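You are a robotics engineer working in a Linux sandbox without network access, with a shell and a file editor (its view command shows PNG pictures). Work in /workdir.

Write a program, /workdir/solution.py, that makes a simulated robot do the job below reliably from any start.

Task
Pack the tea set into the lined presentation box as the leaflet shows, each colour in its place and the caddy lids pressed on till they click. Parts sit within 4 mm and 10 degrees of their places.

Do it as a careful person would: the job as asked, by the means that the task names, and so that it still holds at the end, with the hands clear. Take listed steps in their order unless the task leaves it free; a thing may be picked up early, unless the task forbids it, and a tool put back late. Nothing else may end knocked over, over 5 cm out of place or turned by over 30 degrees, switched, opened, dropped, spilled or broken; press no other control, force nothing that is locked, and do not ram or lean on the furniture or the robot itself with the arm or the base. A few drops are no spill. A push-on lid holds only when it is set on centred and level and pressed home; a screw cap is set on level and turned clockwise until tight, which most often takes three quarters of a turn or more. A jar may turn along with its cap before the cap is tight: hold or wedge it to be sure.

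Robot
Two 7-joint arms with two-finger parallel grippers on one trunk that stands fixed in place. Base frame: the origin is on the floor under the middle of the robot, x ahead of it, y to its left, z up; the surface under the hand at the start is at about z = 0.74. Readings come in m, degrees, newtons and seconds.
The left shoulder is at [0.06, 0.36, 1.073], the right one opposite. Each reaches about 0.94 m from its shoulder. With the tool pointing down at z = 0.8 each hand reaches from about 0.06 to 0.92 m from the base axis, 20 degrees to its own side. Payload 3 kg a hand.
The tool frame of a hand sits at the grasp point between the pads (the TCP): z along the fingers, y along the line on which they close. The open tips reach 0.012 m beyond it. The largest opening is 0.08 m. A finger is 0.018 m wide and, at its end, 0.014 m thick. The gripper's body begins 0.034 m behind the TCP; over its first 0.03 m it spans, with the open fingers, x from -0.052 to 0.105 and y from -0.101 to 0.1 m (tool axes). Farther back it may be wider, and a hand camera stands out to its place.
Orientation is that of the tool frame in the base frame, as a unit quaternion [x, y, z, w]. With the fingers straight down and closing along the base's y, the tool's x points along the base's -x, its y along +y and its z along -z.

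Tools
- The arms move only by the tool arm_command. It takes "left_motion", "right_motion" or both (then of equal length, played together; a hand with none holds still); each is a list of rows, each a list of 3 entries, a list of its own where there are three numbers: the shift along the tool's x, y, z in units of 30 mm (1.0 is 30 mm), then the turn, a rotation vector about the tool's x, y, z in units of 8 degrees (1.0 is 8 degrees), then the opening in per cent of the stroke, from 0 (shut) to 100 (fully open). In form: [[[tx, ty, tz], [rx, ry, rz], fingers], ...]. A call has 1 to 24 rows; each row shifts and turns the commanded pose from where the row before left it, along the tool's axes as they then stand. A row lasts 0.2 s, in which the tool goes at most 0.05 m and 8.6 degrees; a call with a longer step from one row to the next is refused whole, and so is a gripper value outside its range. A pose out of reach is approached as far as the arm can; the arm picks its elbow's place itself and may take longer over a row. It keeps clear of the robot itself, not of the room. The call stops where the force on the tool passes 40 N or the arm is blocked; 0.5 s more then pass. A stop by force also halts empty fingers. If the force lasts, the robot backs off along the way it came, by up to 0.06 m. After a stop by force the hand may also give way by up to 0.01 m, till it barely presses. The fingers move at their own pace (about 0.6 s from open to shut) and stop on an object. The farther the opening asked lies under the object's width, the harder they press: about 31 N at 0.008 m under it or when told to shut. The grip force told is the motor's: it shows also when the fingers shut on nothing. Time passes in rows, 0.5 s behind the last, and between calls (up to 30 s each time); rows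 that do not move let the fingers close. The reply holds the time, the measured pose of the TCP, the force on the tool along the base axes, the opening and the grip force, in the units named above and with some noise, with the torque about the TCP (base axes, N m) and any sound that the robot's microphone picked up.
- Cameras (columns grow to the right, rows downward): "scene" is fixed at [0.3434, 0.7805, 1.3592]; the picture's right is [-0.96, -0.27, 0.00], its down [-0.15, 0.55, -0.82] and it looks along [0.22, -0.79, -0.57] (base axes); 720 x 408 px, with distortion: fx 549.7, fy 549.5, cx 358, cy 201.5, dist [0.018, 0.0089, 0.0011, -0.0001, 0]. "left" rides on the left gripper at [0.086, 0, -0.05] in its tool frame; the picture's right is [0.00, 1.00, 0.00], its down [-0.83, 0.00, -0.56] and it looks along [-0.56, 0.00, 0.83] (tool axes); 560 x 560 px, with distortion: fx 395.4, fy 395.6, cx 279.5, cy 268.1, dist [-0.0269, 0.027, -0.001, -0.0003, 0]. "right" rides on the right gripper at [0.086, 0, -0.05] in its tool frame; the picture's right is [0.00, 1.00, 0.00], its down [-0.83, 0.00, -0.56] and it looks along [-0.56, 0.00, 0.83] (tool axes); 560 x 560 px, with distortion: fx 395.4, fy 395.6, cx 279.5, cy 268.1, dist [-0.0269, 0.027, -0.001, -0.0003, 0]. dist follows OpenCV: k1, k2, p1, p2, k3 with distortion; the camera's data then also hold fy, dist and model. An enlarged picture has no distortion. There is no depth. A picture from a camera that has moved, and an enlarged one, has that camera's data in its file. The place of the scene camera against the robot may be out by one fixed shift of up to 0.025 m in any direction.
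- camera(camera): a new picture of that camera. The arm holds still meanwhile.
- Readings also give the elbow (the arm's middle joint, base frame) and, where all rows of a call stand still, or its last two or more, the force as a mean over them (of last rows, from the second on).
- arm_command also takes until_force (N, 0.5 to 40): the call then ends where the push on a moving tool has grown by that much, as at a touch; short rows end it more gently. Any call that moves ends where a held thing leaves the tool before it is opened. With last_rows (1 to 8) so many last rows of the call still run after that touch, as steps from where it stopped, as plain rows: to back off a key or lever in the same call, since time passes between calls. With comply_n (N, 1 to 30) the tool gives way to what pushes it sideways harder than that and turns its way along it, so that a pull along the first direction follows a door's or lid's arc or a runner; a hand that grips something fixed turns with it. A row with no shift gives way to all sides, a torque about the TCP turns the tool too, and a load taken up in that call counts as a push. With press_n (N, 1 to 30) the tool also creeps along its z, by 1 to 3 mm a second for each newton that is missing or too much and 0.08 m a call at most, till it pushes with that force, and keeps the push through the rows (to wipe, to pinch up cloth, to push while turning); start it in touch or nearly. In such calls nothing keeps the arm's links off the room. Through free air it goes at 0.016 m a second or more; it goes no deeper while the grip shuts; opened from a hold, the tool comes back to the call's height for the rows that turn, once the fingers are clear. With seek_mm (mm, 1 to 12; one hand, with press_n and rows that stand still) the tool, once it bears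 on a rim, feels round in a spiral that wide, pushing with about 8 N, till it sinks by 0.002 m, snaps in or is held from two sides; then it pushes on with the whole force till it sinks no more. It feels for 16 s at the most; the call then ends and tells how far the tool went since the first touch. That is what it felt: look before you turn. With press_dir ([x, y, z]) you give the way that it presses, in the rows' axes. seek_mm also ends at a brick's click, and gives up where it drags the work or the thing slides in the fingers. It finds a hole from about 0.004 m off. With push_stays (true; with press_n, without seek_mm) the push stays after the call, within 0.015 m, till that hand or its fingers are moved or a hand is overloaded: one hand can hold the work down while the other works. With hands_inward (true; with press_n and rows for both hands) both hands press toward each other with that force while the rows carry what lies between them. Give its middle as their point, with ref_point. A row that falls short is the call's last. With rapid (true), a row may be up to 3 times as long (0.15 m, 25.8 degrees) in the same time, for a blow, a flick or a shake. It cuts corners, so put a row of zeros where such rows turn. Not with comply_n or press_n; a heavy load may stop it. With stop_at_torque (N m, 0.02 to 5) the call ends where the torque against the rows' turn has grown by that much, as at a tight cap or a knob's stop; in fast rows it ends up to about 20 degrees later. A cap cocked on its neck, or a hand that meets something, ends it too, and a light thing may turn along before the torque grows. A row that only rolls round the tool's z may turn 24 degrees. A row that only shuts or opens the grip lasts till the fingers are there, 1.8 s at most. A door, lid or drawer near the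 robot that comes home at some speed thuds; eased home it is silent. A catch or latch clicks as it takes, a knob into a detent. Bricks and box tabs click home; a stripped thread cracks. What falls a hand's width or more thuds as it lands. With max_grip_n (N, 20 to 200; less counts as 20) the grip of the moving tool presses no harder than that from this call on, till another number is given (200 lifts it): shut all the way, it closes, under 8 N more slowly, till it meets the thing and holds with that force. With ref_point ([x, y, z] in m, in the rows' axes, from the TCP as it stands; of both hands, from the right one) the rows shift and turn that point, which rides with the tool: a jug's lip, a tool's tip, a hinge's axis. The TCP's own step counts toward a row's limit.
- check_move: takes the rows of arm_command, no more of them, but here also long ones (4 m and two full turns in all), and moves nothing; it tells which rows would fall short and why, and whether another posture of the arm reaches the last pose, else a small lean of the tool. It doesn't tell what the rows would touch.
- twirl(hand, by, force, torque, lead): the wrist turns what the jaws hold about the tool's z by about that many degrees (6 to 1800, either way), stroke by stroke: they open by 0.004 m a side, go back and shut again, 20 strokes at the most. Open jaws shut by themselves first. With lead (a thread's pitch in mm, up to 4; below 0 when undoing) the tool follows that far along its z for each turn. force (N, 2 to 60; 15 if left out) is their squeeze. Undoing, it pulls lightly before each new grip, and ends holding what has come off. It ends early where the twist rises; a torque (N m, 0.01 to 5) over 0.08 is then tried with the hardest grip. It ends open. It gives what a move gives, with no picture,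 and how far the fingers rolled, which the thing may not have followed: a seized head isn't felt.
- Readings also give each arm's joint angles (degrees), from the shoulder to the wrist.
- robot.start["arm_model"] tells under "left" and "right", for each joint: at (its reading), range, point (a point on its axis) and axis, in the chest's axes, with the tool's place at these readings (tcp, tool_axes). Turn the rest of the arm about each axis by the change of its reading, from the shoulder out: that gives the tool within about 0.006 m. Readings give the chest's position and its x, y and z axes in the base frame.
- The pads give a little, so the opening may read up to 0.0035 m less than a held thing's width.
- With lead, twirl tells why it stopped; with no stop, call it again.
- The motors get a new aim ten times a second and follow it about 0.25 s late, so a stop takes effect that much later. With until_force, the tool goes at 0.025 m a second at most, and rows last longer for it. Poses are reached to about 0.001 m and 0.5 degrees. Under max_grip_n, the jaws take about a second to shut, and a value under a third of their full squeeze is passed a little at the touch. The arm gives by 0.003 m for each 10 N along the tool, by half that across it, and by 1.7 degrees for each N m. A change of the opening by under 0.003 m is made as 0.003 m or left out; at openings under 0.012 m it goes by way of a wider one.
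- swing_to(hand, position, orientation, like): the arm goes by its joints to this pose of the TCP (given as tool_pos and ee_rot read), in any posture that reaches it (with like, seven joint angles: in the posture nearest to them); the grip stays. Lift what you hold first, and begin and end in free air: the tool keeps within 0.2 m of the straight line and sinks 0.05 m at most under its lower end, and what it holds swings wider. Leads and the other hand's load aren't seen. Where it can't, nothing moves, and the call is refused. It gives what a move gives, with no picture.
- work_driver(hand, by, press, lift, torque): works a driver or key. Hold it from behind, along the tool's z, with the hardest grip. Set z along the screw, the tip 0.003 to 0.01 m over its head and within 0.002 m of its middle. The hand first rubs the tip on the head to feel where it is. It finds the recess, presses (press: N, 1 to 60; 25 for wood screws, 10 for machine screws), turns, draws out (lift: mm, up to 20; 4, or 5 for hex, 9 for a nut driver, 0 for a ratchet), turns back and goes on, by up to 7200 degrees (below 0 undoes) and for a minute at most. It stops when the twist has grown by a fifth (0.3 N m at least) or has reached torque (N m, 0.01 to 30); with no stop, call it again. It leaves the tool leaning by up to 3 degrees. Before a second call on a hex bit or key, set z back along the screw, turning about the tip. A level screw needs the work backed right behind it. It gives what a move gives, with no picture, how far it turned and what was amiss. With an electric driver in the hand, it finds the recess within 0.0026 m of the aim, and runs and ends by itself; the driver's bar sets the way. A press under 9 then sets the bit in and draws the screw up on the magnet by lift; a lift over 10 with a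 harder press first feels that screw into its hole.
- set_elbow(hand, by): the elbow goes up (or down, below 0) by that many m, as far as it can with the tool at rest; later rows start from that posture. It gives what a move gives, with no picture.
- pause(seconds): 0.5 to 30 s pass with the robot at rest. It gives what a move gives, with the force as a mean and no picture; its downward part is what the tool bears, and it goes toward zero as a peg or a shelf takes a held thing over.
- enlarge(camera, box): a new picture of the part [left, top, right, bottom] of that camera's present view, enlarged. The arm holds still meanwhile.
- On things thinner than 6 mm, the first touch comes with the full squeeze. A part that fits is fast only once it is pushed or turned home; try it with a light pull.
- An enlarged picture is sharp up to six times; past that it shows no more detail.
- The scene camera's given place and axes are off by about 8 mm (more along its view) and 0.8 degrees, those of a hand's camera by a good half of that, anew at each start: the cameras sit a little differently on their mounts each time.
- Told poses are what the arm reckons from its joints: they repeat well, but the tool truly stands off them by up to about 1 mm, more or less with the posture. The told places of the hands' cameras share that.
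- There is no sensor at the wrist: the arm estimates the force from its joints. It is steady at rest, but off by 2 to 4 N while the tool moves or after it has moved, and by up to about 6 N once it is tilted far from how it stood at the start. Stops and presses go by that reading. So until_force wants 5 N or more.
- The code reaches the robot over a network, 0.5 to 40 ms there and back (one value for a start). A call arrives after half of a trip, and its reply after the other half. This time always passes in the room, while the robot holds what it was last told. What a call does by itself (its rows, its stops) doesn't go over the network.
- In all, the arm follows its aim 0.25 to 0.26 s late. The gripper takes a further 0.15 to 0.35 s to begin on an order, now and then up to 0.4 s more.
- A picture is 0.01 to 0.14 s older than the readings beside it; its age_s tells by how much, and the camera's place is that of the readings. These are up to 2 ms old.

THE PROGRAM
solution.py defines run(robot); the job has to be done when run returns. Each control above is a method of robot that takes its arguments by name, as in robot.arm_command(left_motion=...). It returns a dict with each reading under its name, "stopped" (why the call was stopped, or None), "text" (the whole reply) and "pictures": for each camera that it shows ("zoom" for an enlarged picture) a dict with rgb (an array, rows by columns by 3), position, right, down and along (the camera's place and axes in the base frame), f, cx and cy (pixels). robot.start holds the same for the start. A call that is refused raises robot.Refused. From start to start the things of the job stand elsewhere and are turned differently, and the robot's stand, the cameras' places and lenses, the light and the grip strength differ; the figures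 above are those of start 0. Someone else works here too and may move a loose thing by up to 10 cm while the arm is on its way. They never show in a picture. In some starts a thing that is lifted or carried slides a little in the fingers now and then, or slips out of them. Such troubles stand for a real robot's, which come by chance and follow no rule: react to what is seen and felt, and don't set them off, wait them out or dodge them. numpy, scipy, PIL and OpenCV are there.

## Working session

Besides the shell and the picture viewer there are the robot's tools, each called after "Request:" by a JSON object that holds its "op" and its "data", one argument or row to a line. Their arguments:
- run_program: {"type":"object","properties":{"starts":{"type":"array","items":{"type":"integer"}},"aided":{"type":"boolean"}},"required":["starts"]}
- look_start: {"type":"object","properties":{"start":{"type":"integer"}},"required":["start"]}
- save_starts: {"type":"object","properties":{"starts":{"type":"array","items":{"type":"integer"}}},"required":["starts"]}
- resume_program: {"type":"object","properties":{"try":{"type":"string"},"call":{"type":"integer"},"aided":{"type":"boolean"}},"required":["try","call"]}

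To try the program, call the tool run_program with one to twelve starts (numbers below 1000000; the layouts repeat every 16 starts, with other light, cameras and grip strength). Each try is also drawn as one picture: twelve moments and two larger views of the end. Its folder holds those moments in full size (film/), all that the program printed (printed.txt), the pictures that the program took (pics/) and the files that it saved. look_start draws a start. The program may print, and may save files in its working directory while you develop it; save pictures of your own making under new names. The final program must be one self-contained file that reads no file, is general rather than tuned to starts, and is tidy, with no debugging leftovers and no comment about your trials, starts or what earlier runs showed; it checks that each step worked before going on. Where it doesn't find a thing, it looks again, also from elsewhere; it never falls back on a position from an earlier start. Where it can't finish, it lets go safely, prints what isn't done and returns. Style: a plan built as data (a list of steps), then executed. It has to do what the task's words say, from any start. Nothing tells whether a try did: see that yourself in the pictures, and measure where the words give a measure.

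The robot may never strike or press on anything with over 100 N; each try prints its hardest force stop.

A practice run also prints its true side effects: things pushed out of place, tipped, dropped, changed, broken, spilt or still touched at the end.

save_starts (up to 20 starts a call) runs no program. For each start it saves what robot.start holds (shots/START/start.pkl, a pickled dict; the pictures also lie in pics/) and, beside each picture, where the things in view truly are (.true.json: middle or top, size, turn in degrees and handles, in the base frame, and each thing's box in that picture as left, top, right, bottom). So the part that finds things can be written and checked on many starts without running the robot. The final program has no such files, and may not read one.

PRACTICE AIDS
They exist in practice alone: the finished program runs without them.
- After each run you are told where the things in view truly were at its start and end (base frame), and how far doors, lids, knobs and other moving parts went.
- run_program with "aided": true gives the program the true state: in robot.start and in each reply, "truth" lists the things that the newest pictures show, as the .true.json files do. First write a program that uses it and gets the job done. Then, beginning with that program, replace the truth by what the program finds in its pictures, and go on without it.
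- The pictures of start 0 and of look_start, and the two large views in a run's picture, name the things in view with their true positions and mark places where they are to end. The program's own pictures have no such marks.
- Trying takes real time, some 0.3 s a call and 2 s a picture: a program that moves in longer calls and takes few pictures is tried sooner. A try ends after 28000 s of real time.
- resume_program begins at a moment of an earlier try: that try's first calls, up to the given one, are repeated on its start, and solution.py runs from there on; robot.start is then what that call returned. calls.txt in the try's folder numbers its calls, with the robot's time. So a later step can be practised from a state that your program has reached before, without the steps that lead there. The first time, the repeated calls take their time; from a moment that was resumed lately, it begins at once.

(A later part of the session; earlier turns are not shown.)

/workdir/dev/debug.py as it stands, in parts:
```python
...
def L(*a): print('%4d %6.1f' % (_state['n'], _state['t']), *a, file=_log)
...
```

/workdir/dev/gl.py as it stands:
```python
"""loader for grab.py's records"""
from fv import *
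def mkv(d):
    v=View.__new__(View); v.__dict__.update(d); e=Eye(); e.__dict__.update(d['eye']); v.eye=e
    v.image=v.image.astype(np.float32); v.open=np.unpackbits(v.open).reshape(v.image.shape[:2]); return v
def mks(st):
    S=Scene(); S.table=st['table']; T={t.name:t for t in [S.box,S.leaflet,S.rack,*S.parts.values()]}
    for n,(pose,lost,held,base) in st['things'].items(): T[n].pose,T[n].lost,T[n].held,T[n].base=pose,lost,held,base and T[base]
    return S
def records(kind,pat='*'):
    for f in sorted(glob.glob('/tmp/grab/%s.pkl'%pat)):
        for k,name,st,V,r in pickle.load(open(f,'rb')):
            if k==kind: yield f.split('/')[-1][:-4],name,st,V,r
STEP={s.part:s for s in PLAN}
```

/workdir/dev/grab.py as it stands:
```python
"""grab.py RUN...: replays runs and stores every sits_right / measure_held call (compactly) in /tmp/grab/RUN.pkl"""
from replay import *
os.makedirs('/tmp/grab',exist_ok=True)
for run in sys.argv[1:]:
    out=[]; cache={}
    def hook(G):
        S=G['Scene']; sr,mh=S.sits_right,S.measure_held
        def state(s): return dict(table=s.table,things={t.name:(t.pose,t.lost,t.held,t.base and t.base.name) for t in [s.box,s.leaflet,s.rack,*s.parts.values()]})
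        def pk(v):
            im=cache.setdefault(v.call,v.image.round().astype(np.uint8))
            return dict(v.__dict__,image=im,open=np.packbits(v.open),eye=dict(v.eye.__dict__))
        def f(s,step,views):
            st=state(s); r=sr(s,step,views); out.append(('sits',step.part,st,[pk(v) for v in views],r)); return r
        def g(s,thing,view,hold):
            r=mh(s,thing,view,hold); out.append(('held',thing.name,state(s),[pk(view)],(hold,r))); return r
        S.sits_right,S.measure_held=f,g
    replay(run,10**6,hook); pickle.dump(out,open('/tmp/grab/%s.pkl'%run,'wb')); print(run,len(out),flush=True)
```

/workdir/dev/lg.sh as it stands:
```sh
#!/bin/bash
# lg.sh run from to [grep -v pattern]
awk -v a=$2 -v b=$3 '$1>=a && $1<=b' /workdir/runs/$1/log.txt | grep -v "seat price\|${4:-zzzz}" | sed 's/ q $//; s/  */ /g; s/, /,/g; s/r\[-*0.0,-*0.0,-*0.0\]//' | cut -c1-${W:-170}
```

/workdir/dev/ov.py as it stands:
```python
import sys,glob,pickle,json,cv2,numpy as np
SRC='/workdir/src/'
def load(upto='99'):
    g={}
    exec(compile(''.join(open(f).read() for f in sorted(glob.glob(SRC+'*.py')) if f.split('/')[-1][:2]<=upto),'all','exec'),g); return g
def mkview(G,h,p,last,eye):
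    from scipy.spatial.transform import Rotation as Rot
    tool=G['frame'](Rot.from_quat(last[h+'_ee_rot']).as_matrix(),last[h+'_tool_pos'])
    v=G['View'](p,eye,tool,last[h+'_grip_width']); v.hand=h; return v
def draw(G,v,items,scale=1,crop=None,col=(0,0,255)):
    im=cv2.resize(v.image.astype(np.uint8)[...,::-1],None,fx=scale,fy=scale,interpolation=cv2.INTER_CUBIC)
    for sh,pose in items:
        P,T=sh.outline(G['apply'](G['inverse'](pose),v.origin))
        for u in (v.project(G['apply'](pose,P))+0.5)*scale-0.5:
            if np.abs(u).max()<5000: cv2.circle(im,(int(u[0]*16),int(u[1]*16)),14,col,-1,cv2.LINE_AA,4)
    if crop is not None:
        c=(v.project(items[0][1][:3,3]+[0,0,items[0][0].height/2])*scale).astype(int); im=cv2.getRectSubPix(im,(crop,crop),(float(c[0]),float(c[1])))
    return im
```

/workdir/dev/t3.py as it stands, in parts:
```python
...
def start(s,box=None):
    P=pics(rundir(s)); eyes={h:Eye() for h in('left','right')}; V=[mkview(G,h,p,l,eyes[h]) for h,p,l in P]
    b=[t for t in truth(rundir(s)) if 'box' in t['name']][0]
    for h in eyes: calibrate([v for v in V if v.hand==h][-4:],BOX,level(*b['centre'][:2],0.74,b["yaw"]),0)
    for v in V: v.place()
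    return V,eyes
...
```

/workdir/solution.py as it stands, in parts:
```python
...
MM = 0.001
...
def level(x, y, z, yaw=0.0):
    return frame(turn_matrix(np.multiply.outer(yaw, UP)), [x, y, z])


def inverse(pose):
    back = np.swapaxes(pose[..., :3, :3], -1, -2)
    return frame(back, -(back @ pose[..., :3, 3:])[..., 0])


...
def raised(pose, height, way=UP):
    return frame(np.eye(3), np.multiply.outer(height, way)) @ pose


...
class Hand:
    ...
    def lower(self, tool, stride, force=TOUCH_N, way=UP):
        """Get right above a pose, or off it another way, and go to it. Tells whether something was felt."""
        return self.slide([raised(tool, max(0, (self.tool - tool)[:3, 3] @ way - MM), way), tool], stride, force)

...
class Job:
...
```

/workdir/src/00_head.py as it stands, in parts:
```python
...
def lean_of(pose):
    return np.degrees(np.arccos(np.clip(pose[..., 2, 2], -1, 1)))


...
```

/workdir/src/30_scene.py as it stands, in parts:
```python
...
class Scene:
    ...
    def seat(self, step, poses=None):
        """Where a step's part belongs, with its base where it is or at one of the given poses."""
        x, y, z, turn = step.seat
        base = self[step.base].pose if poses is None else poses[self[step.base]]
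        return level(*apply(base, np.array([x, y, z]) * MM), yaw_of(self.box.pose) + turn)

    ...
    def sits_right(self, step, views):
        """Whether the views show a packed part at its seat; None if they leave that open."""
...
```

```bash
cd /workdir && for a in "100 296 308" "103 258 270" "107 257 266" "111 272 281" "104 300 310" "102 322 334"; do set -- $a; echo "== $1"; W=150 dev/lg.sh 032_start$1 $2 $3 "feel\|move n[0-8] "; done; cat src/40_reach.py
```

```text
== 100
 299 578.9 fit BOX pic [299] score 0.99 seen 0.18 d[0.1,0.1,-0.3] 
 299 578.9 fit CUP pic [299] score 0.91 seen 1.00 d[-0.9,1.0,0.0] 
 299 578.9 == CHOOSE coaster 1 right direct price 5.4 [0.78,-0.169,0.797] [3.0,-0.0,0.0] open 10.6 2.2s
 300 584.6 l move n14 z 340.7 err [-0.5,-0.5,0.7] 0.2deg w 54.4 F [1.8,0.1,0.4] q [-15.0,-39.0,-4.0,153.0,-2.0,66.0,-17.0]
 301 588.1 r move n15 z 126.9 err [-1.4,0.8,-0.1] 0.1deg w 10.9 F [2.7,2.0,2.2] q [14.0,48.0,2.0,76.0,-1.0,56.0,12.0]
 302 588.1 fit COASTER pic [302] score 0.91 seen 1.00 d[-0.6,-0.3,0.0] r[0.0,0.0,0.2]
 302 588.1 !! TROUBLE the coaster 1 needs another grasp
 302 588.1 == CHOOSE coaster 2 right direct price 5.2 [0.783,-0.219,0.795] [93.0,-0.0,0.0] open 70.0 2.4s
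 303 594.3 r move n15 z 125.8 err [0.8,-0.1,0.8] 0.3deg w 70.1 F [0.2,1.6,2.7] q [-1.0,48.0,17.0,78.0,-15.0,56.0,-74.0]
 304 594.3 fit COASTER pic [304] score 0.89 seen 0.88 d[0.3,-0.4,0.0] r[0.0,0.0,0.2]
 304 594.3 final coaster 2 right direct price 4.5 [0.783,-0.219,0.795] [93.0,-0.0,0.0] open 70.0 0.2s
== 103
 259 494.7 fit BOX pic [259] score 0.99 seen 0.14 d[-0.2,-0.1,0.3] 
 259 494.7 fit CUP pic [259] score 0.89 seen 1.00 d[0.3,0.7,0.0] 
 259 494.7 fit CUP pic [259] score 0.97 seen 1.00 d[0.9,1.3,-4.3] 
 259 494.7 fit CUP pic [259] score 0.70 seen 1.00 d[-1.5,-2.3,-3.0] 
 259 494.7 fit CUP pic [259] score 0.49 seen 1.00 d[-1.6,-2.7,-0.9] 
 259 494.7 == CHOOSE coaster 1 right direct price 5.3 [0.666,-0.335,0.797] [8.0,-0.0,0.0] open 10.6 3.2s
 260 501.9 l move n17 z 339.8 err [1.1,0.4,-0.2] 0.2deg w 54.5 F [0.5,-1.3,-2.2] q [9.0,-42.0,-25.0,152.0,-18.0,68.0,-3.0]
 261 504.6 r move n11 z 125.7 err [-0.2,0.2,-1.3] 0.3deg w 10.1 F [-1.1,-1.1,1.2] q [0.0,26.0,2.0,115.0,-2.0,39.0,-5.0]
 262 504.6 fit COASTER pic [262] score 0.90 seen 1.00 d[-0.5,-0.5,0.0] 
 262 504.6 !! TROUBLE the coaster 1 needs another grasp
 262 504.6 == CHOOSE coaster 1 right direct price 3.5 [0.663,-0.311,0.797] [8.0,-0.0,0.0] open 10.6 3.3s
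 264 509.3 fit COASTER pic [264] score 0.87 seen 1.00 d[-0.8,-0.2,0.0] 
 264 509.3 !! TROUBLE the coaster 1 needs another grasp
 264 509.3 == CHOOSE coaster 1 right direct price 5.4 [0.674,-0.384,0.797] [8.0,-0.0,0.0] open 10.6 3.5s
 266 514.2 fit COASTER pic [266] score 0.86 seen 1.00 d[-0.8,-0.1,0.0] r[0.0,0.0,0.1]
 266 514.2 final coaster 1 right direct price 2.8 [0.674,-0.385,0.797] [8.0,-0.0,0.0] open 10.6 0.1s
== 107
 257 498.6 fit BOX pic [257] score 1.00 seen 0.13 d[-0.0,-0.1,0.1] 
 257 498.6 fit CUP pic [257] score 0.89 seen 1.00 d[0.3,0.0,0.0] 
 257 498.6 fit CUP pic [257] score 0.97 seen 1.00 d[0.8,0.6,-4.3] 
 257 498.6 fit CUP pic [257] score 0.63 seen 1.00 d[-1.5,-2.9,-2.6] 
 257 498.6 fit CUP pic [257] score 0.56 seen 1.00 d[-0.2,-0.2,-0.9] 
 257 498.6 == CHOOSE coaster 1 right direct price 5.5 [0.763,-0.277,0.797] [3.0,-0.0,0.0] open 10.6 2.8s
 258 505.3 l move n16 z 340.5 err [4.0,1.4,0.5] 0.5deg w 54.0 F [-0.5,0.1,-1.6] q [-1.0,-39.0,-16.0,152.0,-11.0,67.0,-10.0]
 260 509.7 r move n13 z 126.4 err [-0.5,0.7,-0.6] 0.1deg w 10.4 F [2.1,-2.4,1.9] q [4.0,41.0,3.0,88.0,-2.0,50.0,6.0]
 261 509.7 fit COASTER pic [261] score 0.89 seen 1.00 d[0.3,-1.3,0.0] 
 261 509.7 !! TROUBLE the coaster 1 needs another grasp
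 261 509.7 == CHOOSE coaster 1 right direct price 5.3 [0.764,-0.302,0.797] [2.0,-0.0,0.0] open 10.6 3.1s
 263 514.3 fit COASTER pic [263] score 0.89 seen 1.00 d[0.4,0.6,0.0] r[0.0,0.0,0.3]
 263 514.3 final coaster 1 right direct price 4.9 [0.763,-0.302,0.797] [3.0,-0.0,0.0] open 10.6 0.1s
== 111
 272 524.5 fit COASTER pic [272] score 0.85 seen 1.00 d[-0.4,0.1,0.0] r[0.0,0.0,-0.4]
 273 528.3 r move n15 z 125.6 err [0.1,-1.0,0.6] 0.4deg w 70.0 F [1.1,-2.4,0.2] q [-10.0,36.0,20.0,101.0,-16.0,46.0,-64.0]
 274 528.3 fit COASTER pic [274] score 0.93 seen 0.85 d[0.9,-0.4,0.0] r[0.0,0.0,-0.2]
 275 532.1 r move n15 z 126.9 err [-0.5,0.3,-0.1] 0.5deg w 10.6 F [0.1,0.6,0.4] q [5.0,34.0,3.0,102.0,-2.0,45.0,18.0]
 276 532.1 fit COASTER pic [276] score 0.78 seen 1.00 d[-0.9,0.0,0.0] r[0.0,0.0,0.3]
 276 532.1 !! TROUBLE the coaster 1 needs another grasp
 276 532.1 == CHOOSE coaster 1 right direct price 5.9 [0.711,-0.295,0.795] [82.0,-0.0,0.0] open 70.0 3.7s
 277 539.6 r move n15 z 125.6 err [0.3,-0.3,0.6] 0.3deg w 70.3 F [0.3,-1.0,0.7] q [-12.0,35.0,19.0,103.0,-15.0,45.0,-67.0]
 278 539.6 fit COASTER pic [278] score 0.92 seen 0.87 d[0.7,-0.2,0.0] r[0.0,0.0,0.1]
 278 539.6 final coaster 1 right direct price 5.3 [0.712,-0.295,0.795] [82.0,-0.0,0.0] open 70.0 0.2s
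== 104
 300 573.8 fit BOX pic [300] score 0.99 seen 0.18 d[-0.1,-0.1,0.3] 
 300 573.8 fit COASTER pic [300] score 0.84 seen 1.00 d[-0.1,0.1,0.0] r[0.0,-0.7,0.3]
 300 573.8 fit COASTER pic [300] score 0.90 seen 1.00 d[-0.5,-0.5,-2.1] r[0.0,0.1,0.5]
 300 573.8 fit COASTER pic [300] score 0.75 seen 1.00 d[-0.5,0.0,2.4] r[0.0,0.6,0.3]
 300 573.8 fit COASTER pic [300] score 0.75 seen 1.00 d[-0.5,-0.6,-1.0] r[0.0,0.6,0.2]
 300 573.8 == CHOOSE scoop right RELAY price 22.0 [0.804,-0.174,0.764] [134.0,-27.0,-6.0] open 76.0 rough 2.0s
 301 578.5 r move n10 z 94.6 err [0.4,-0.8,0.2] 0.1deg w 75.9 F [-1.1,-3.6,-0.3] q [8.0,50.0,10.0,83.0,-49.0,38.0,-83.0]
 302 578.5 fit SCOOP pic [302] score 0.89 seen 1.00 d[-1.1,0.2,0.0] 
 303 582.0 r move n10 z 100.5 err [0.1,0.1,-0.1] 0.3deg w 26.4 F [-0.8,-0.9,-0.4] q [0.0,52.0,21.0,85.0,-57.0,22.0,-126.0]
 304 582.0 fit SCOOP pic [304] score 0.97 seen 1.00 d[-0.0,-0.3,0.0] 
 305 585.7 r move n9 z 94.8 err [-0.3,-0.6,-0.5] 0.2deg w 75.9 F [-0.3,-1.6,-0.3] q [10.0,52.0,10.0,78.0,-47.0,46.0,-86.0]
 306 585.7 fit SCOOP pic [306] score 0.90 seen 1.00 d[0.1,0.5,0.0] 
 306 585.7 !! TROUBLE the scoop needs another grasp
 307 588.5 == CHOOSE scoop right RELAY price 19.8 [0.805,-0.117,0.771] [184.0,-30.0,0.0] open 26.0 rough 2.4s
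 308 593.3 r move n9 z 100.2 err [0.3,0.9,-0.4] 0.3deg w 26.4 F [0.5,-2.3,-0.6] q [1.0,52.0,20.0,85.0,-56.0,22.0,-126.0]
 309 593.3 fit SCOOP pic [309] score 0.97 seen 1.00 d[0.3,-0.3,0.0] r[0.0,0.0,-0.1]
 309 593.3 final scoop right RELAY price 19.0 [0.804,-0.117,0.771] [184.0,-30.0,-0.0] open 26.0 rough 1.2s
== 102
 324 644.7 fit BOX pic [324] score 0.98 seen 0.18 d[0.1,0.2,-0.3] 
 324 644.7 fit COASTER pic [324] score 0.76 seen 1.00 d[-0.6,-0.2,0.0] r[0.0,1.5,-0.2]
 324 644.7 fit COASTER pic [324] score 0.89 seen 1.00 d[0.3,-1.4,-1.8] r[-0.0,0.5,0.1]
 324 644.7 fit COASTER pic [324] score 0.75 seen 1.00 d[0.3,-1.0,-2.9] r[-0.0,0.4,0.3]
 324 644.7 fit COASTER pic [324] score 0.70 seen 1.00 d[-0.3,0.4,0.7] r[0.0,0.7,-0.1]
 324 644.7 == CHOOSE scoop right direct price 10.8 [0.691,-0.386,0.765] [161.0,-14.0,0.0] open 30.0 2.0s
 325 650.2 r move n14 z 95.1 err [0.8,-0.2,0.3] 0.3deg w 29.8 F [0.4,0.6,0.3] q [-23.0,33.0,19.0,116.0,-36.0,22.0,-136.0]
 326 650.2 fit SCOOP pic [326] score 0.92 seen 0.98 d[-1.1,-0.2,0.0] r[0.0,0.0,-0.1]
 326 650.2 final scoop right direct price 9.9 [0.69,-0.386,0.765] [161.0,-14.0,0.0] open 30.0 1.4s
 332 667.1 r move n33 z 75.3 err [0.7,0.5,-1.2] 0.2deg w 15.2 F [1.2,-0.4,0.6] q [24.0,32.0,16.0,115.0,3.0,43.0,47.0]
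 333 667.1 fit SCOOP pic [333] score 0.88 seen 0.62 held d[1.3,-0.2,-2.0] r[-0.1,-1.0,0.2]
 333 667.1 fit held of 7 d[0.3,-0.0,1.5] r[0.0,1.0,-0.2]
 333 667.1 fit BOX pic [333] score 0.95 seen 0.05 d[-0.3,0.3,-0.1] 
 333 667.1 seat None
 333 667.1 seat None
 333 667.1 !! TROUBLE the scoop did not go in
 334 669.0 >> set_aside
# ---------------------------------------------------------------------------
# Reach and room: which poses a hand can take, and how it gets from one to another.
# A stance is a tool pose as (x, y, z, yaw, pitch, roll), with the yaw counted the way the wrist has to turn.
# ---------------------------------------------------------------------------

RELEASE_PLAYS = np.array([12, 6, 2.4]) * MM


def pose_of(stances):
    return frame(attitude(stances[..., 3:]), stances[..., :3])


def between(start, end, stride, turn):
    """Evenly spaced stances after the start, up to the end, no further apart than the stride and the turn."""
    change = end - start
    count = int(max(np.linalg.norm(change[:3]) / stride, np.linalg.norm(change[3:]) / turn)) + 1
    return np.linspace(start, end, count + 1)[1:]


class Arm:
    """The reach of one arm with its elbow up."""
    UPPER, FORE, FLANGE, OFFSET = 0.3266, 0.3928, 0.207, 0.088

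    def __init__(self, shoulder):
        self.shoulder, self.side = np.array(shoulder), np.sign(shoulder[1])

    def forearm(self, wrist):
        span = np.linalg.norm(wrist, axis=-1)
        bend = np.arccos(np.clip((span ** 2 + self.FORE ** 2 - self.UPPER ** 2) / (2 * span * self.FORE), -1, 1))
        slope = (np.arcsin(wrist[..., 2] / span) - bend - np.radians(12.1))[..., None]
        return np.cos(slope) * unit(wrist * [1, 1, 0]) + np.sin(slope) * UP

    def posture(self, tools):
        """The wrist's place as seen from the shoulder, and how far it swings, bends and twists from mid-range."""
        ahead = tools[..., :3, 2]
        flange = tools[..., :3, 3] - self.FLANGE * ahead - self.shoulder
        across = unit(np.cross(ahead, flange * [1, 1, 0]))
        out = np.cross(across, ahead)
        forearm = self.forearm(flange - self.OFFSET * out)
        bend = np.arctan2(dot(forearm, out), dot(forearm, ahead))
        swing = np.arctan2(dot(forearm, across), np.maximum(dot(forearm, out), 0.25))
        twist = np.degrees(np.arctan2(dot(tools[..., :3, 0], across), -dot(tools[..., :3, 0], out)))
        wrist = flange - self.OFFSET * (np.cos(swing)[..., None] * out + np.sin(swing)[..., None] * across)
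        return wrist, self.side * np.degrees(swing), np.degrees(bend), wrap(self.side * twist + 45)

    def strain(self, tools):
        """The price of holding these poses; infinite where the arm can't."""
        wrist, swing, bend, twist = self.posture(tools)
        return (np.interp(np.linalg.norm(wrist, axis=-1), [0.2, 0.69, 0.71, 0.7178], [0, 0, 0.6, 2], np.inf, np.inf)
                + np.interp(np.abs(swing), [15, 45], [0, 2], right=np.inf)
                + np.interp(bend, [-15, 0, 12], [6, 3, 0], left=np.inf)
                + np.interp(np.abs(twist), [159, 161], [0, 0.5], right=np.inf)
                + np.interp(np.abs(twist + swing), [140, 159, 164, 205], [0, 1, 4, 6], right=np.inf)
                + np.interp(self.side * tools[..., 1, 3], [-0.28, -0.1], [1, 0], left=np.inf))

    def stance(self, tools):
        angles = angles_of(tools[..., :3, :3])
        out = tools[..., :3, 3] - self.shoulder
        middle = np.degrees(np.arctan2(out[..., 1], out[..., 0])) - 45 * self.side
        angles[..., 0] = middle + wrap(angles[..., 0] - middle)
        return np.concatenate([tools[..., :3, 3], angles], -1)

    def drawn_in(self, stance, radius):
        """The stance moved toward the shoulder till it is within this radius of it."""
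        out = (stance[:3] - self.shoulder)[:2]
        return np.r_[self.shoulder[:2] + out * min(1, radius / np.linalg.norm(out)), stance[2:]]


def meeting(giver, taker, relative, place):
    """The price and the giver's tool pose for a hand-over: both tools point inward, and no wrist is twisted far."""
    across, side = giver.side * unit(relative[:3, 2] - UP), np.array([0, 1, 0])
    square = turn_matrix(np.degrees(np.arccos(across @ side)) * unit(np.cross(across, side)))
    tools, price = frame(turn_matrix(np.outer(ALL_ROUND, side)) @ square, place), 0
    for arm, poses in ((giver, tools), (taker, tools @ relative)):
        price += (np.interp(arm.side * arm.stance(poses)[:, 3], [-215, -160, -30, 80, 95], [9, 0.3, 0, 0.3, 9])
                  + np.interp(poses[:, 0, 2], [-0.6, -0.3, 0.1, 0.5, 0.8], [9, 0.2, 0, 0.2, 9])
                  + np.interp(poses[:, 2, 2], [0, 0.3], [0, 9]))
    return max(0, price.min() - 1), tools[price.argmin()]


class Room:
    """What a hand has to keep off: the table, things at given poses, and the clutter, whose outline is only rough."""

    def __init__(self, scene, poses):
        points = np.vstack([np.zeros(3)] + [apply(pose, thing.shape.skin) for thing, pose in poses.items()]) - MM * UP
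        self.table, self.points, self.clutter = scene.table, np.asfortranarray(points), np.asfortranarray(scene.clutter)
        self.tall = cKDTree(self.points[self.points[:, 2] > self.table + 0.035])

    def gap(self, tools, boxes, limit):
        boxes, rise = np.asarray(boxes), tools[:, 2, :3]
        lowest = (rise @ boxes.sum(1).T - np.abs(rise) @ (boxes[:, 1] - boxes[:, 0]).T).min(1) / 2 + tools[:, 2, 3]
        return np.minimum(gaps(self.points, tools, boxes, limit), lowest - self.table + MM)

    def body_gap(self, arm, tools, limit):
        wrist = arm.shoulder + arm.posture(tools)[0]
        return np.minimum(self.gap(tools, HAND_BOXES, limit), self.tall.query(wrist, distance_upper_bound=0.1)[0] - 0.075)

    def rate(self, arm, tools, grasps, letting_go=False):
        """The price of gripping or letting go at each tool pose, and the opening that leaves the most room there."""
        plays, ease = (RELEASE_PLAYS, 1.2 * MM) if letting_go else (grasps.plays, 0)
        price, opening = arm.strain(tools), np.zeros(len(tools))
        live = np.isfinite(price)
        if live.any():
            price[live] += crowding(self.body_gap(arm, tools[live], 7 * MM))
            live = np.isfinite(price)
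        if live.any():
            fingers = [finger_boxes(grasps.width + play) for play in plays]
            room = np.array([self.gap(tools[live], boxes, min(play / 2 + MM, 7 * MM))
                             for boxes, play in zip(fingers, plays)])
            clutter = gaps(self.clutter, tools[live], [*HAND_BOXES, *fingers[0]], 10 * MM)
            price[live] += crowding(room.max(0) + ease) + np.interp(clutter / MM, [-5, 0, 10], [10, 3, 0], np.inf)
            opening[live] = grasps.width + plays[room.argmax(0)]
        return price, opening

    def route(self, arm, start, goal, boxes, loaded):
        """Stances from one tool pose to another: up, across as low as is safe, and down. The boxes ride along."""
        ends, whole = np.array([start, goal]), [*HAND_BOXES, *boxes]
        end_gaps = gaps(self.clutter, ends, whole, 0.02)
        lowest = self.table + 0.06 - (np.vstack([corners(box) for box in boxes]) @ start[2, :3]).min()
        start, goal = arm.stance(start), arm.stance(goal)
        best, best_price = None, 18
        for price, across in crossings(arm, start, goal, lowest, loaded):
            if price >= best_price:
                continue
            stances = np.vstack([across[0]] + [between(a, b, 0.02, 7) for a, b in zip(across, across[1:])])
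            tools, away = pose_of(stances), np.linalg.norm(stances[:, None, :3] - ends[:, :3, 3], axis=2)
            price += arm.strain(tools[~alike(tools, ends[0], 0.01, 5)]).max(initial=0) / 3
            price += 20 * (np.abs(arm.stance(tools) - stances).max() > 90)
            if price < best_price:      # near its ends the way can't be clearer of the clutter than they are
                clutter = (gaps(self.clutter, tools, whole, 0.02) - (end_gaps + away / 6).min(1).clip(max=0)).min()
                price += np.interp(clutter / MM, [-3, 0, 8, 20], [20, 7, 2.5, 0])
            if price < best_price:
                gap = min(self.body_gap(arm, tools, 0.02).min(), self.gap(tools, boxes, 0.02).min())
                price += np.interp(gap / MM, [-3, 2, 8, 20], [20, 8, 3, 0])
            if price < best_price:
                best, best_price = [start, *across, goal], price
        if best is None:
            raise Trouble("there is no clear way for the hand")
        return best


def crossings(arm, start, goal, lowest, loaded):
    """Ways across from above one stance to above another, each with its price: plain ones, then random detours."""
    def above(end, height):
        return np.r_[end[:2], max(end[2], lowest + height), end[3:]]

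    for height, (detour, radius), upright in itertools.product(
            (0, 0.02, 0.04, 0.07, 0.11, 0.16, 0.23), enumerate((1.0, 0.76, 0.68, 0.6)), range(2 - loaded)):
        first, last = above(start, height), above(goal, height)
        inner = [arm.drawn_in(end, radius) * ([1, 1, 1, 1, 0, 0] if upright else 1) for end in (first, last)]
        yield 8 * height + 0.3 * detour + 0.2 * upright, [first, *inner, last]
    chance = np.random.default_rng(0)
    for _ in range(600):
        ends = np.array([above(end, chance.uniform(-0.04, 0.09)) for end in (start, goal)])
        shifts = chance.normal(size=(2, 6)) * chance.uniform(size=(2, 1)) * [0.12, 0.12, 0.08, 25, 0, 0]
        shifts[:, 2] = np.abs(shifts[:, 2])
        yield 1.5 + 4 * np.linalg.norm(shifts[:, :3], axis=1).sum(), [ends[0], *(ends + shifts), ends[1]]
```

```bash
cd /workdir/dev && cat > s7.py <<'E'
from gl import *
import time,collections
n=0; t0=time.time(); C=collections.Counter()
for run,name,st,V,r in records('sits',sys.argv[1]):
    S=mks(st); V=[mkv(v) for v in V]; step=STEP[name]
    new=S.sits_right(step,V); n+=1; C[len(V)>1,r,new]+=1
    if new!=r: print(run,name,len(V),V[0].call,r,'->',new,'z %.1f lean %.1f'%((S[name].pose-S.seat(step))[2,3]*1e3,lean_of(S[name].pose)),flush=True)
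print(n,'records',dict(C),'%.0fs'%(time.time()-t0))
E
export OMP_NUM_THREADS=1 OPENBLAS_NUM_THREADS=1; head -20 fv.py; (python3 s7.py '032_start10*' > /tmp/a1.txt 2>&1 &  python3 s7.py '032_start[19][1689]*' > /tmp/a2.txt 2>&1; wait); tail -20 /tmp/a1.txt /tmp/a2.txt
```

```text
"""view fits of a debug run:  fv.py run_dir call[:kind] ..."""
from ov import *; from mont import mont
G=load('70'); globals().update(G)
class Run:
    def __init__(s,d):
        s.d=d if d.startswith('/') else '/workdir/runs/'+d; s.log=pickle.load(open(s.d+'/rec.pkl','rb')); s.fits=pickle.load(open(s.d+'/fits.pkl','rb'))
        s.files=sorted(f for f in glob.glob(s.d+'/pics/*.png') if not f.split('/')[-1].startswith('000'))
        s.files.sort(key=lambda f:int(f.split('/')[-1].split('_')[0]))
    def view(s,rec,masked=True):
        idx,call,hand,tool,width,mount,wood,op=rec
        p=dict(s.log[call][2]['pictures'][hand]); p['rgb']=cv2.imread(s.files[idx-1])[...,::-1].copy()
        e=Eye(); e.mount,e.wood,e.slack=mount,wood,1.5e-3; v=View(p,e,tool,width); v.call=call; v.hand=hand
        if op is not None and masked: v.open=np.unpackbits(op).reshape(v.open.shape)
        return v
    def truth(s,call): return s.log[call][2].get('truth')
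def overlay(v,shape,pose,floor=0,size=420,scale=None,whole=False):
    c=v.project(pose[:3,3]+pose[:3,2]*shape.height/2); ext=2.5*max(shape.span,shape.height/1.6)*v.lens[0,0]/np.linalg.norm(v.origin-pose[:3,3])
    if whole or ext>560: c,ext=np.array([279.5,279.5]),560
    k=size/ext; M=np.array([[k,0,size/2-k*c[0]],[0,k,size/2-k*c[1]]])
    im=cv2.warpAffine((v.image*(0.65+0.35*v.open[...,None])).astype(np.uint8)[...,::-1],M,(size,size),flags=cv2.INTER_CUBIC)tail: option used in invalid context -- 2
```

```bash
cd /workdir/dev; tail -n 20 /tmp/a1.txt; tail -n 20 /tmp/a2.txt
```

```text
032_start102 scoop 3 362 True -> False z 7.8 lean 6.8
032_start102 scoop 3 369 True -> False z 7.6 lean 6.8
253 records {(False, np.True_, np.True_): 146, (True, np.True_, np.True_): 104, (False, False, False): 1, (True, np.True_, False): 2} 34s
184 records {(False, np.True_, np.True_): 105, (True, np.True_, np.True_): 77, (True, None, None): 2} 25s
```

```bash
cd /workdir/dev; cat mkx5.py; cat mkdrop.sh drop.py; cat replay.py | head -50; W=150 ./lg.sh 032_start102 345 372
```

```text
"""end-block pinch experiment, resumed at 030_start3 call 423: mkx5.py 'list of (outward mm, low, pitch)'"""
from fv import *
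R=Run('030_start3'); f=[f for f in R.fits if f['name']=='SCOOP' and f['views'][0][1]==424][0]; v=f['views'][0]
src=''.join(open(p).read() for p in sorted(glob.glob('/workdir/src/*.py')))
src+='''
def _run(robot):
    robot.start.setdefault("chest position", [0, 0, 1.073]); robot.start["arm_model"] = {"right": {"point": [[0.06, -0.36, 0]]}}
    hand = Hand(robot, "right"); hand.eye.mount, hand.eye.wood, hand.eye.slack = np.array(%r), np.array(%r), 1.5 * MM
    scene = Scene(); scene.box.pose = level(0.67, -0.047, 0.74); part = scene["scoop"]; scene.move(part, np.array(%r)); hand.opening = 0
    scene.remeasure(part, [hand.look()])
    for out, low, pitch in %s:
        options = part.pose @ pinches(12, (12,), [(low, 0)], (90, 270), (-51,), pitches=(pitch,), short=1 - out)[0].tools
        tool = min(options, key=lambda t: np.abs(t - hand.tool).sum())
        L('#### TRIAL', out, low, pitch, 'strain', hand.arm.strain(tool))
        hand.opening = 0.026
        hand.follow([hand.arm.stance(raised(tool, 0.03))])
        hand.lower(raised(tool, 20 * MM), 5 * MM)
        hand.lower(tool, 3 * MM)
        L('   in part frame', _r(apply(inverse(part.pose), hand.tool[:3, 3]) * 1e3))
        hand.grip(0)
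        start = hand.tool
        hand.lift(0.03); hand.look()
        for k in (1, -1):
            hand.follow([hand.arm.stance(frame(np.eye(3), [-0.1 * k, 0, 0.1 * k]) @ hand.tool)])
        hand.look()
        hand.lower(start, 2.5 * MM)
        hand.grip(0.026)
        hand.lift(0.1 + 0.74 - hand.tool[2, 3])
        if not scene.remeasure(part, [hand.look()]):
            L('#### LOST'); break
'''%(v[5].tolist(),v[6].tolist(),f['out'].tolist(),sys.argv[1])
dbg=open('debug.py').read().replace('_run = run\n','')
open('/workdir/solution.py','w').write(src+dbg)
#!/bin/bash
# mkdrop.sh SEED RATE TILT INBOX WHOEXPR
cd /workdir; (cat src/*.py dev/debug.py; echo "SEED, RATE, TILT, INBOX = $1, $2, $3, $4"; echo "WHO = lambda name: ${5:-True}"; cat dev/drop.py) > solution.py; python3 -m py_compile solution.py && wc -l solution.py


# ======== dev only: lets parts fall during carries ========
_rng = None; _dropped = {}
_getattr0 = Recorder.__getattr__
def _getattr1(s, name):
    f = _getattr0(s, name)
    if name != 'arm_command': return f
    def g(**kw):
        key = next(k for k in kw if k.endswith('_motion')); rows = kw[key]
        if _state.get('drop') is None or len(kw) > 1: return f(**kw)
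        n = _state['drop']
        if n >= len(rows) - 1 and _state['calls'] < 1:
            _state['drop'] = max(0, n - len(rows)); _state['calls'] += 1; return f(**kw)
        _state['drop'] = None; n = min(n, max(0, len(rows) - 3))
        rows = [list(r) for r in rows[:n + 4]]
        for r in rows[n:]: r[2] = _state['wide']
        f(**{key: rows}); L('@@ DROP', _state['who'])
        return dict(f(**{key: [[[0, 0, 0], [0, 0, 0], 0.0]]}), stopped='dropped')
    return g
Recorder.__getattr__ = _getattr1
_take0 = Job.take
def _take1(job, pick):
    global _rng
    _rng = _rng or np.random.default_rng(int(abs(job.hands[0].robot.start['left_tool_pos'][0]) * 1e4) + SEED)
    _take0(job, pick); name = pick.step.part; h = pick.hand
    if _dropped.setdefault(name, 0) == 0 and pick.direct and WHO(name) and _rng.uniform() < RATE:
        _dropped[name] = 1; _state.update(drop=int(_rng.integers(0, 12)), calls=0, who=name, wide=min(100.0, (h.width + .012) / .0008))
        if _rng.uniform() < TILT:
            _state['drop'] = None; spot, _ = next(job.planner.free_spots(h.load.part, job.planner.room(), [h]))
            if _rng.uniform() < INBOX: spot = job.scene.box.place[:2] + _rng.uniform(-1, 1, 2) * [.08, .14]
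            st = h.arm.stance(h.tool); st[:3] = *spot, job.scene.table + .135 + .06 * job.scene.over_box(np.r_[spot, 0]); st[3] = 150 * -h.arm.side + _rng.uniform(-30, 30); st[4:] = -_rng.uniform(40, 60), 0
            L('@@ TILT'); st[3] = h.arm.stance(pose_of(st))[3]; h.lift(job.scene.table + .2 - h.tool[2, 3]); job.park(job.planner.other(h)); h.follow([st + [0, 0, .08, 0, 0, 0], st]); _state.update(drop=0, calls=1); h.play(np.array(4 * [h.tool]))
    elif name in _dropped: _dropped[name] = 1
Job.take = _take1
"""replay.py RUN UNTIL [script]: feeds the run's recorded replies to its own solution.py; at the first call past UNTIL
runs the script with `job`, `G` (the program's globals) and `frames`."""
import sys, os, glob, pickle, cv2, numpy as np, tempfile, inspect
class Stop(BaseException): pass
def replay(run, until, hook=None, source=None):
    d = '/workdir/runs/' + run; log = pickle.load(open(d + '/rec.pkl', 'rb'))
    files = sorted((f for f in glob.glob(d + '/pics/*.png') if not f.split('/')[-1].startswith('000')), key=lambda f: int(f.split('/')[-1].split('_')[0]))
    class Robot:
        class Refused(Exception): pass
        start = log[0][2]; n = 0; k = 0
        def __getattr__(s, name):
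            def f(**kw):
                s.n += 1
                if s.n > until:
                    s.frames = [fi.frame for fi in inspect.stack()]; s.locals = [dict(f.f_locals) for f in s.frames]; raise Stop
                nm, kw0, r = log[s.n]; assert nm == name, (s.n, nm, name)
                if 'refused' in r: raise s.Refused(r['refused'])
                r = dict(r)
                if r.get('pictures'):
                    r['pictures'] = {c: dict(p, rgb=cv2.imread(files[s.k])[..., ::-1].copy()) for c, p in r['pictures'].items()}; s.k += 1
                return r
            return f
    here = os.getcwd(); os.makedirs('/tmp/replay', exist_ok=True); os.chdir('/tmp/replay'); G = {'__name__': 'sol'}
    exec(compile(source or open(d + '/solution.py').read(), d + '/solution.py', 'exec'), G)
    jobs = []; init = G['Job'].__init__
    def init2(s, r): init(s, r); jobs.append(s)
    G['Job'].__init__ = init2
    if hook: hook(G)
    robot = Robot()
    try: G['run'](robot)
    except Stop: pass
    os.chdir(here)
    return G, jobs[0], robot
 345 698.5 l move n13 z 92.7 err [0.0,-0.0,-0.3] 0.2deg w 29.5 F [0.3,0.3,1.6] q [-2.0,20.0,21.0,134.0,-16.0,28.0,82.0]
 346 698.5 fit SCOOP pic [346] score 0.90 seen 1.00 d[0.0,0.3,0.0] 
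 346 698.5 final scoop left direct price 1.7 [0.54,0.18,0.763] [50.0,-0.0,0.0] open 30.0 0.3s
 347 701.2 l feel n10 z 49.3 err [0.3,0.6,0.3] 0.1deg w 29.5 F [0.2,0.0,1.4]
 348 703.7 l feel n10 z 23.5 err [0.1,-0.6,0.5] 0.1deg w 29.5 F [-0.2,0.7,2.5]
 349 704.8 l move n1 z 23.6 err [0.0,0.0,0.1] 0.5deg w 15.2 F [-0.3,0.2,2.4]
 350 706.3 l move n5 z 52.8 err [-0.3,0.0,-0.8] 0.0deg w 15.2 F [-0.1,-0.6,0.3]
 352 715.4 l move n40 z 75.3 err [-0.3,0.5,0.6] 0.4deg w 15.2 F [0.3,0.9,1.1] q [-24.0,41.0,60.0,133.0,-60.0,41.0,-109.0]
 353 715.4 fit SCOOP pic [353] score 0.72 seen 0.65 held d[-1.7,0.4,1.1] r[0.0,-0.0,0.3]
 353 715.4 fit held of 7 d[1.6,0.3,-2.2] r[-0.0,1.3,-0.4]
 353 715.4 fit BOX pic [353] score 0.98 seen 0.07 d[0.9,-0.4,0.2] r[0.0,0.0,0.1]
 354 717.2 l feel n5 z 54.6 err [-0.6,-0.4,-0.2] 0.3deg w 15.2 F [0.0,0.1,1.3]
 355 719.5 l feel n9 z 40.7 err [-0.2,-0.3,1.4] 0.5deg w 15.2 F [-2.0,2.3,6.1]
 356 721.0 l move n1 z 40.7 err [0.0,-0.1,0.0] 0.1deg w 22.2 F [-0.2,0.9,2.3]
 357 723.1 l move n8 z 109.7 err [0.1,0.6,-1.0] 0.5deg w 22.2 F [0.3,-0.3,0.8]
 358 723.1 fit BOX pic [358] score 0.96 seen 0.09 d[0.2,-0.3,0.5] r[0.0,0.0,0.1]
 358 723.1 fit SCOOP pic [358] score 0.69 seen 1.00 d[-0.8,0.8,0.0] r[0.0,0.0,0.3]
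 358 723.1 fit SCOOP pic [358] score 0.83 seen 1.00 d[2.3,0.7,2.5] r[0.0,0.0,0.7]
 358 723.1 fit SCOOP pic [358] score 0.82 seen 1.00 d[1.8,0.8,0.2] r[0.0,0.0,0.7]
 358 723.1 fit SCOOP pic [358] score 0.80 seen 1.00 d[1.4,0.9,-2.4] r[0.0,0.0,0.8]
 359 725.1 TEXT left hand out of reach,approached as far as the arm can: row 1
 361 732.0 l move n29 z 133.9 err [0.1,-0.2,0.2] 0.3deg w 79.4 F [0.2,0.8,0.7] q [38.0,18.0,-2.0,124.0,14.0,54.0,27.0]
 363 735.2 l move n13 z 134.0 err [-0.1,-0.2,0.3] 0.2deg w 79.4 F [0.8,1.1,0.8] q [40.0,19.0,5.0,123.0,-13.0,56.0,-21.0]
 365 738.4 l move n13 z 133.9 err [0.9,-0.4,0.3] 0.4deg w 79.4 F [0.4,-0.5,0.4] q [42.0,10.0,0.0,139.0,3.0,33.0,40.0]
 366 738.4 fit BOX pic [362,364,366] score 0.97 seen 0.43 d[-0.2,-0.2,0.2] 
 366 738.4 fit SCOOP pic [362,364,366] score 0.72 seen 3.00 d[-1.5,0.4,0.0] r[0.0,0.0,0.1]
 366 738.4 fit SCOOP pic [362,364,366] score 0.73 seen 3.00 d[0.3,0.6,0.1] r[0.0,0.0,0.2]
 366 738.4 fit SCOOP pic [362,364,366] score 0.73 seen 3.00 d[-2.3,0.7,-2.2] r[0.0,0.0,0.1]
 366 738.4 fit SCOOP pic [362,364,366] score 0.72 seen 3.00 d[-2.2,1.1,-0.2] r[0.0,0.0,0.1]
 366 738.4 >> inspect
 367 741.9 l move n13 z 340.8 err [-2.5,0.2,0.8] 0.3deg w 79.4 F [0.4,0.2,0.7] q [13.0,-45.0,-28.0,153.0,-21.0,69.0,-1.0]
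 368 744.9 r move n12 z 243.2 err [0.1,0.7,-0.3] 0.1deg w 80.0 F [0.3,0.2,-0.8] q [21.0,12.0,10.0,115.0,8.0,70.0,28.0]
 370 748.0 r move n13 z 243.8 err [-0.3,-0.4,0.3] 0.2deg w 80.0 F [-0.6,1.4,1.0] q [21.0,12.0,15.0,116.0,-16.0,70.0,-31.0]
 372 751.6 r move n15 z 243.5 err [-0.3,-0.4,0.1] 0.4deg w 80.0 F [0.3,1.5,-0.3] q [20.0,-1.0,18.0,138.0,-46.0,32.0,-90.0]
```

```bash
cd /workdir/dev; cat > miss.py <<'E'


# ======== dev only: sets parts down beside their seats ========
_missed = set(); _mrng = []
_insert0 = Job.insert
def _insert1(job, hand, put, again):
    if not _mrng: _mrng.append(np.random.default_rng(int(abs(hand.robot.start['left_tool_pos'][0]) * 1e4) + SEED))
    step, rng = hand.load.step, _mrng[0]
    if step.part in _missed or rng.uniform() > (1 if step.part == 'scoop' else RATE):
        _missed.add(step.part); return _insert0(job, hand, put, again)
    _missed.add(step.part)
    a = rng.choice([0, np.pi]) if step.part == 'scoop' else rng.uniform(0, 2 * np.pi); d = rng.uniform(3, 5) * MM
    seat = put.pose @ level(d * np.cos(a), d * np.sin(a), 0) @ inverse(hand.load.hold)
    hand.lower(raised(seat, (step.entry + 6) * MM), 5 * MM); hand.lower(raised(seat, put.drop or -2.5 * MM), 2 * MM)
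    L('@@ DROP beside', step.part, '%.1f mm at %.0f, high %.1f' % (d * 1e3, np.degrees(a), (hand.tool - seat)[2, 3] * 1e3))
    return True
Job.insert = _insert1
E
cat > mkmiss.sh <<'E'
#!/bin/bash
cd /workdir; (cat src/*.py dev/debug.py; echo "SEED, RATE = $1, $2"; cat dev/miss.py) > solution.py; python3 -m py_compile solution.py && wc -l solution.py
E
chmod +x mkmiss.sh; ./mkmiss.sh 1 0.3
```

```text
2491 solution.py
```

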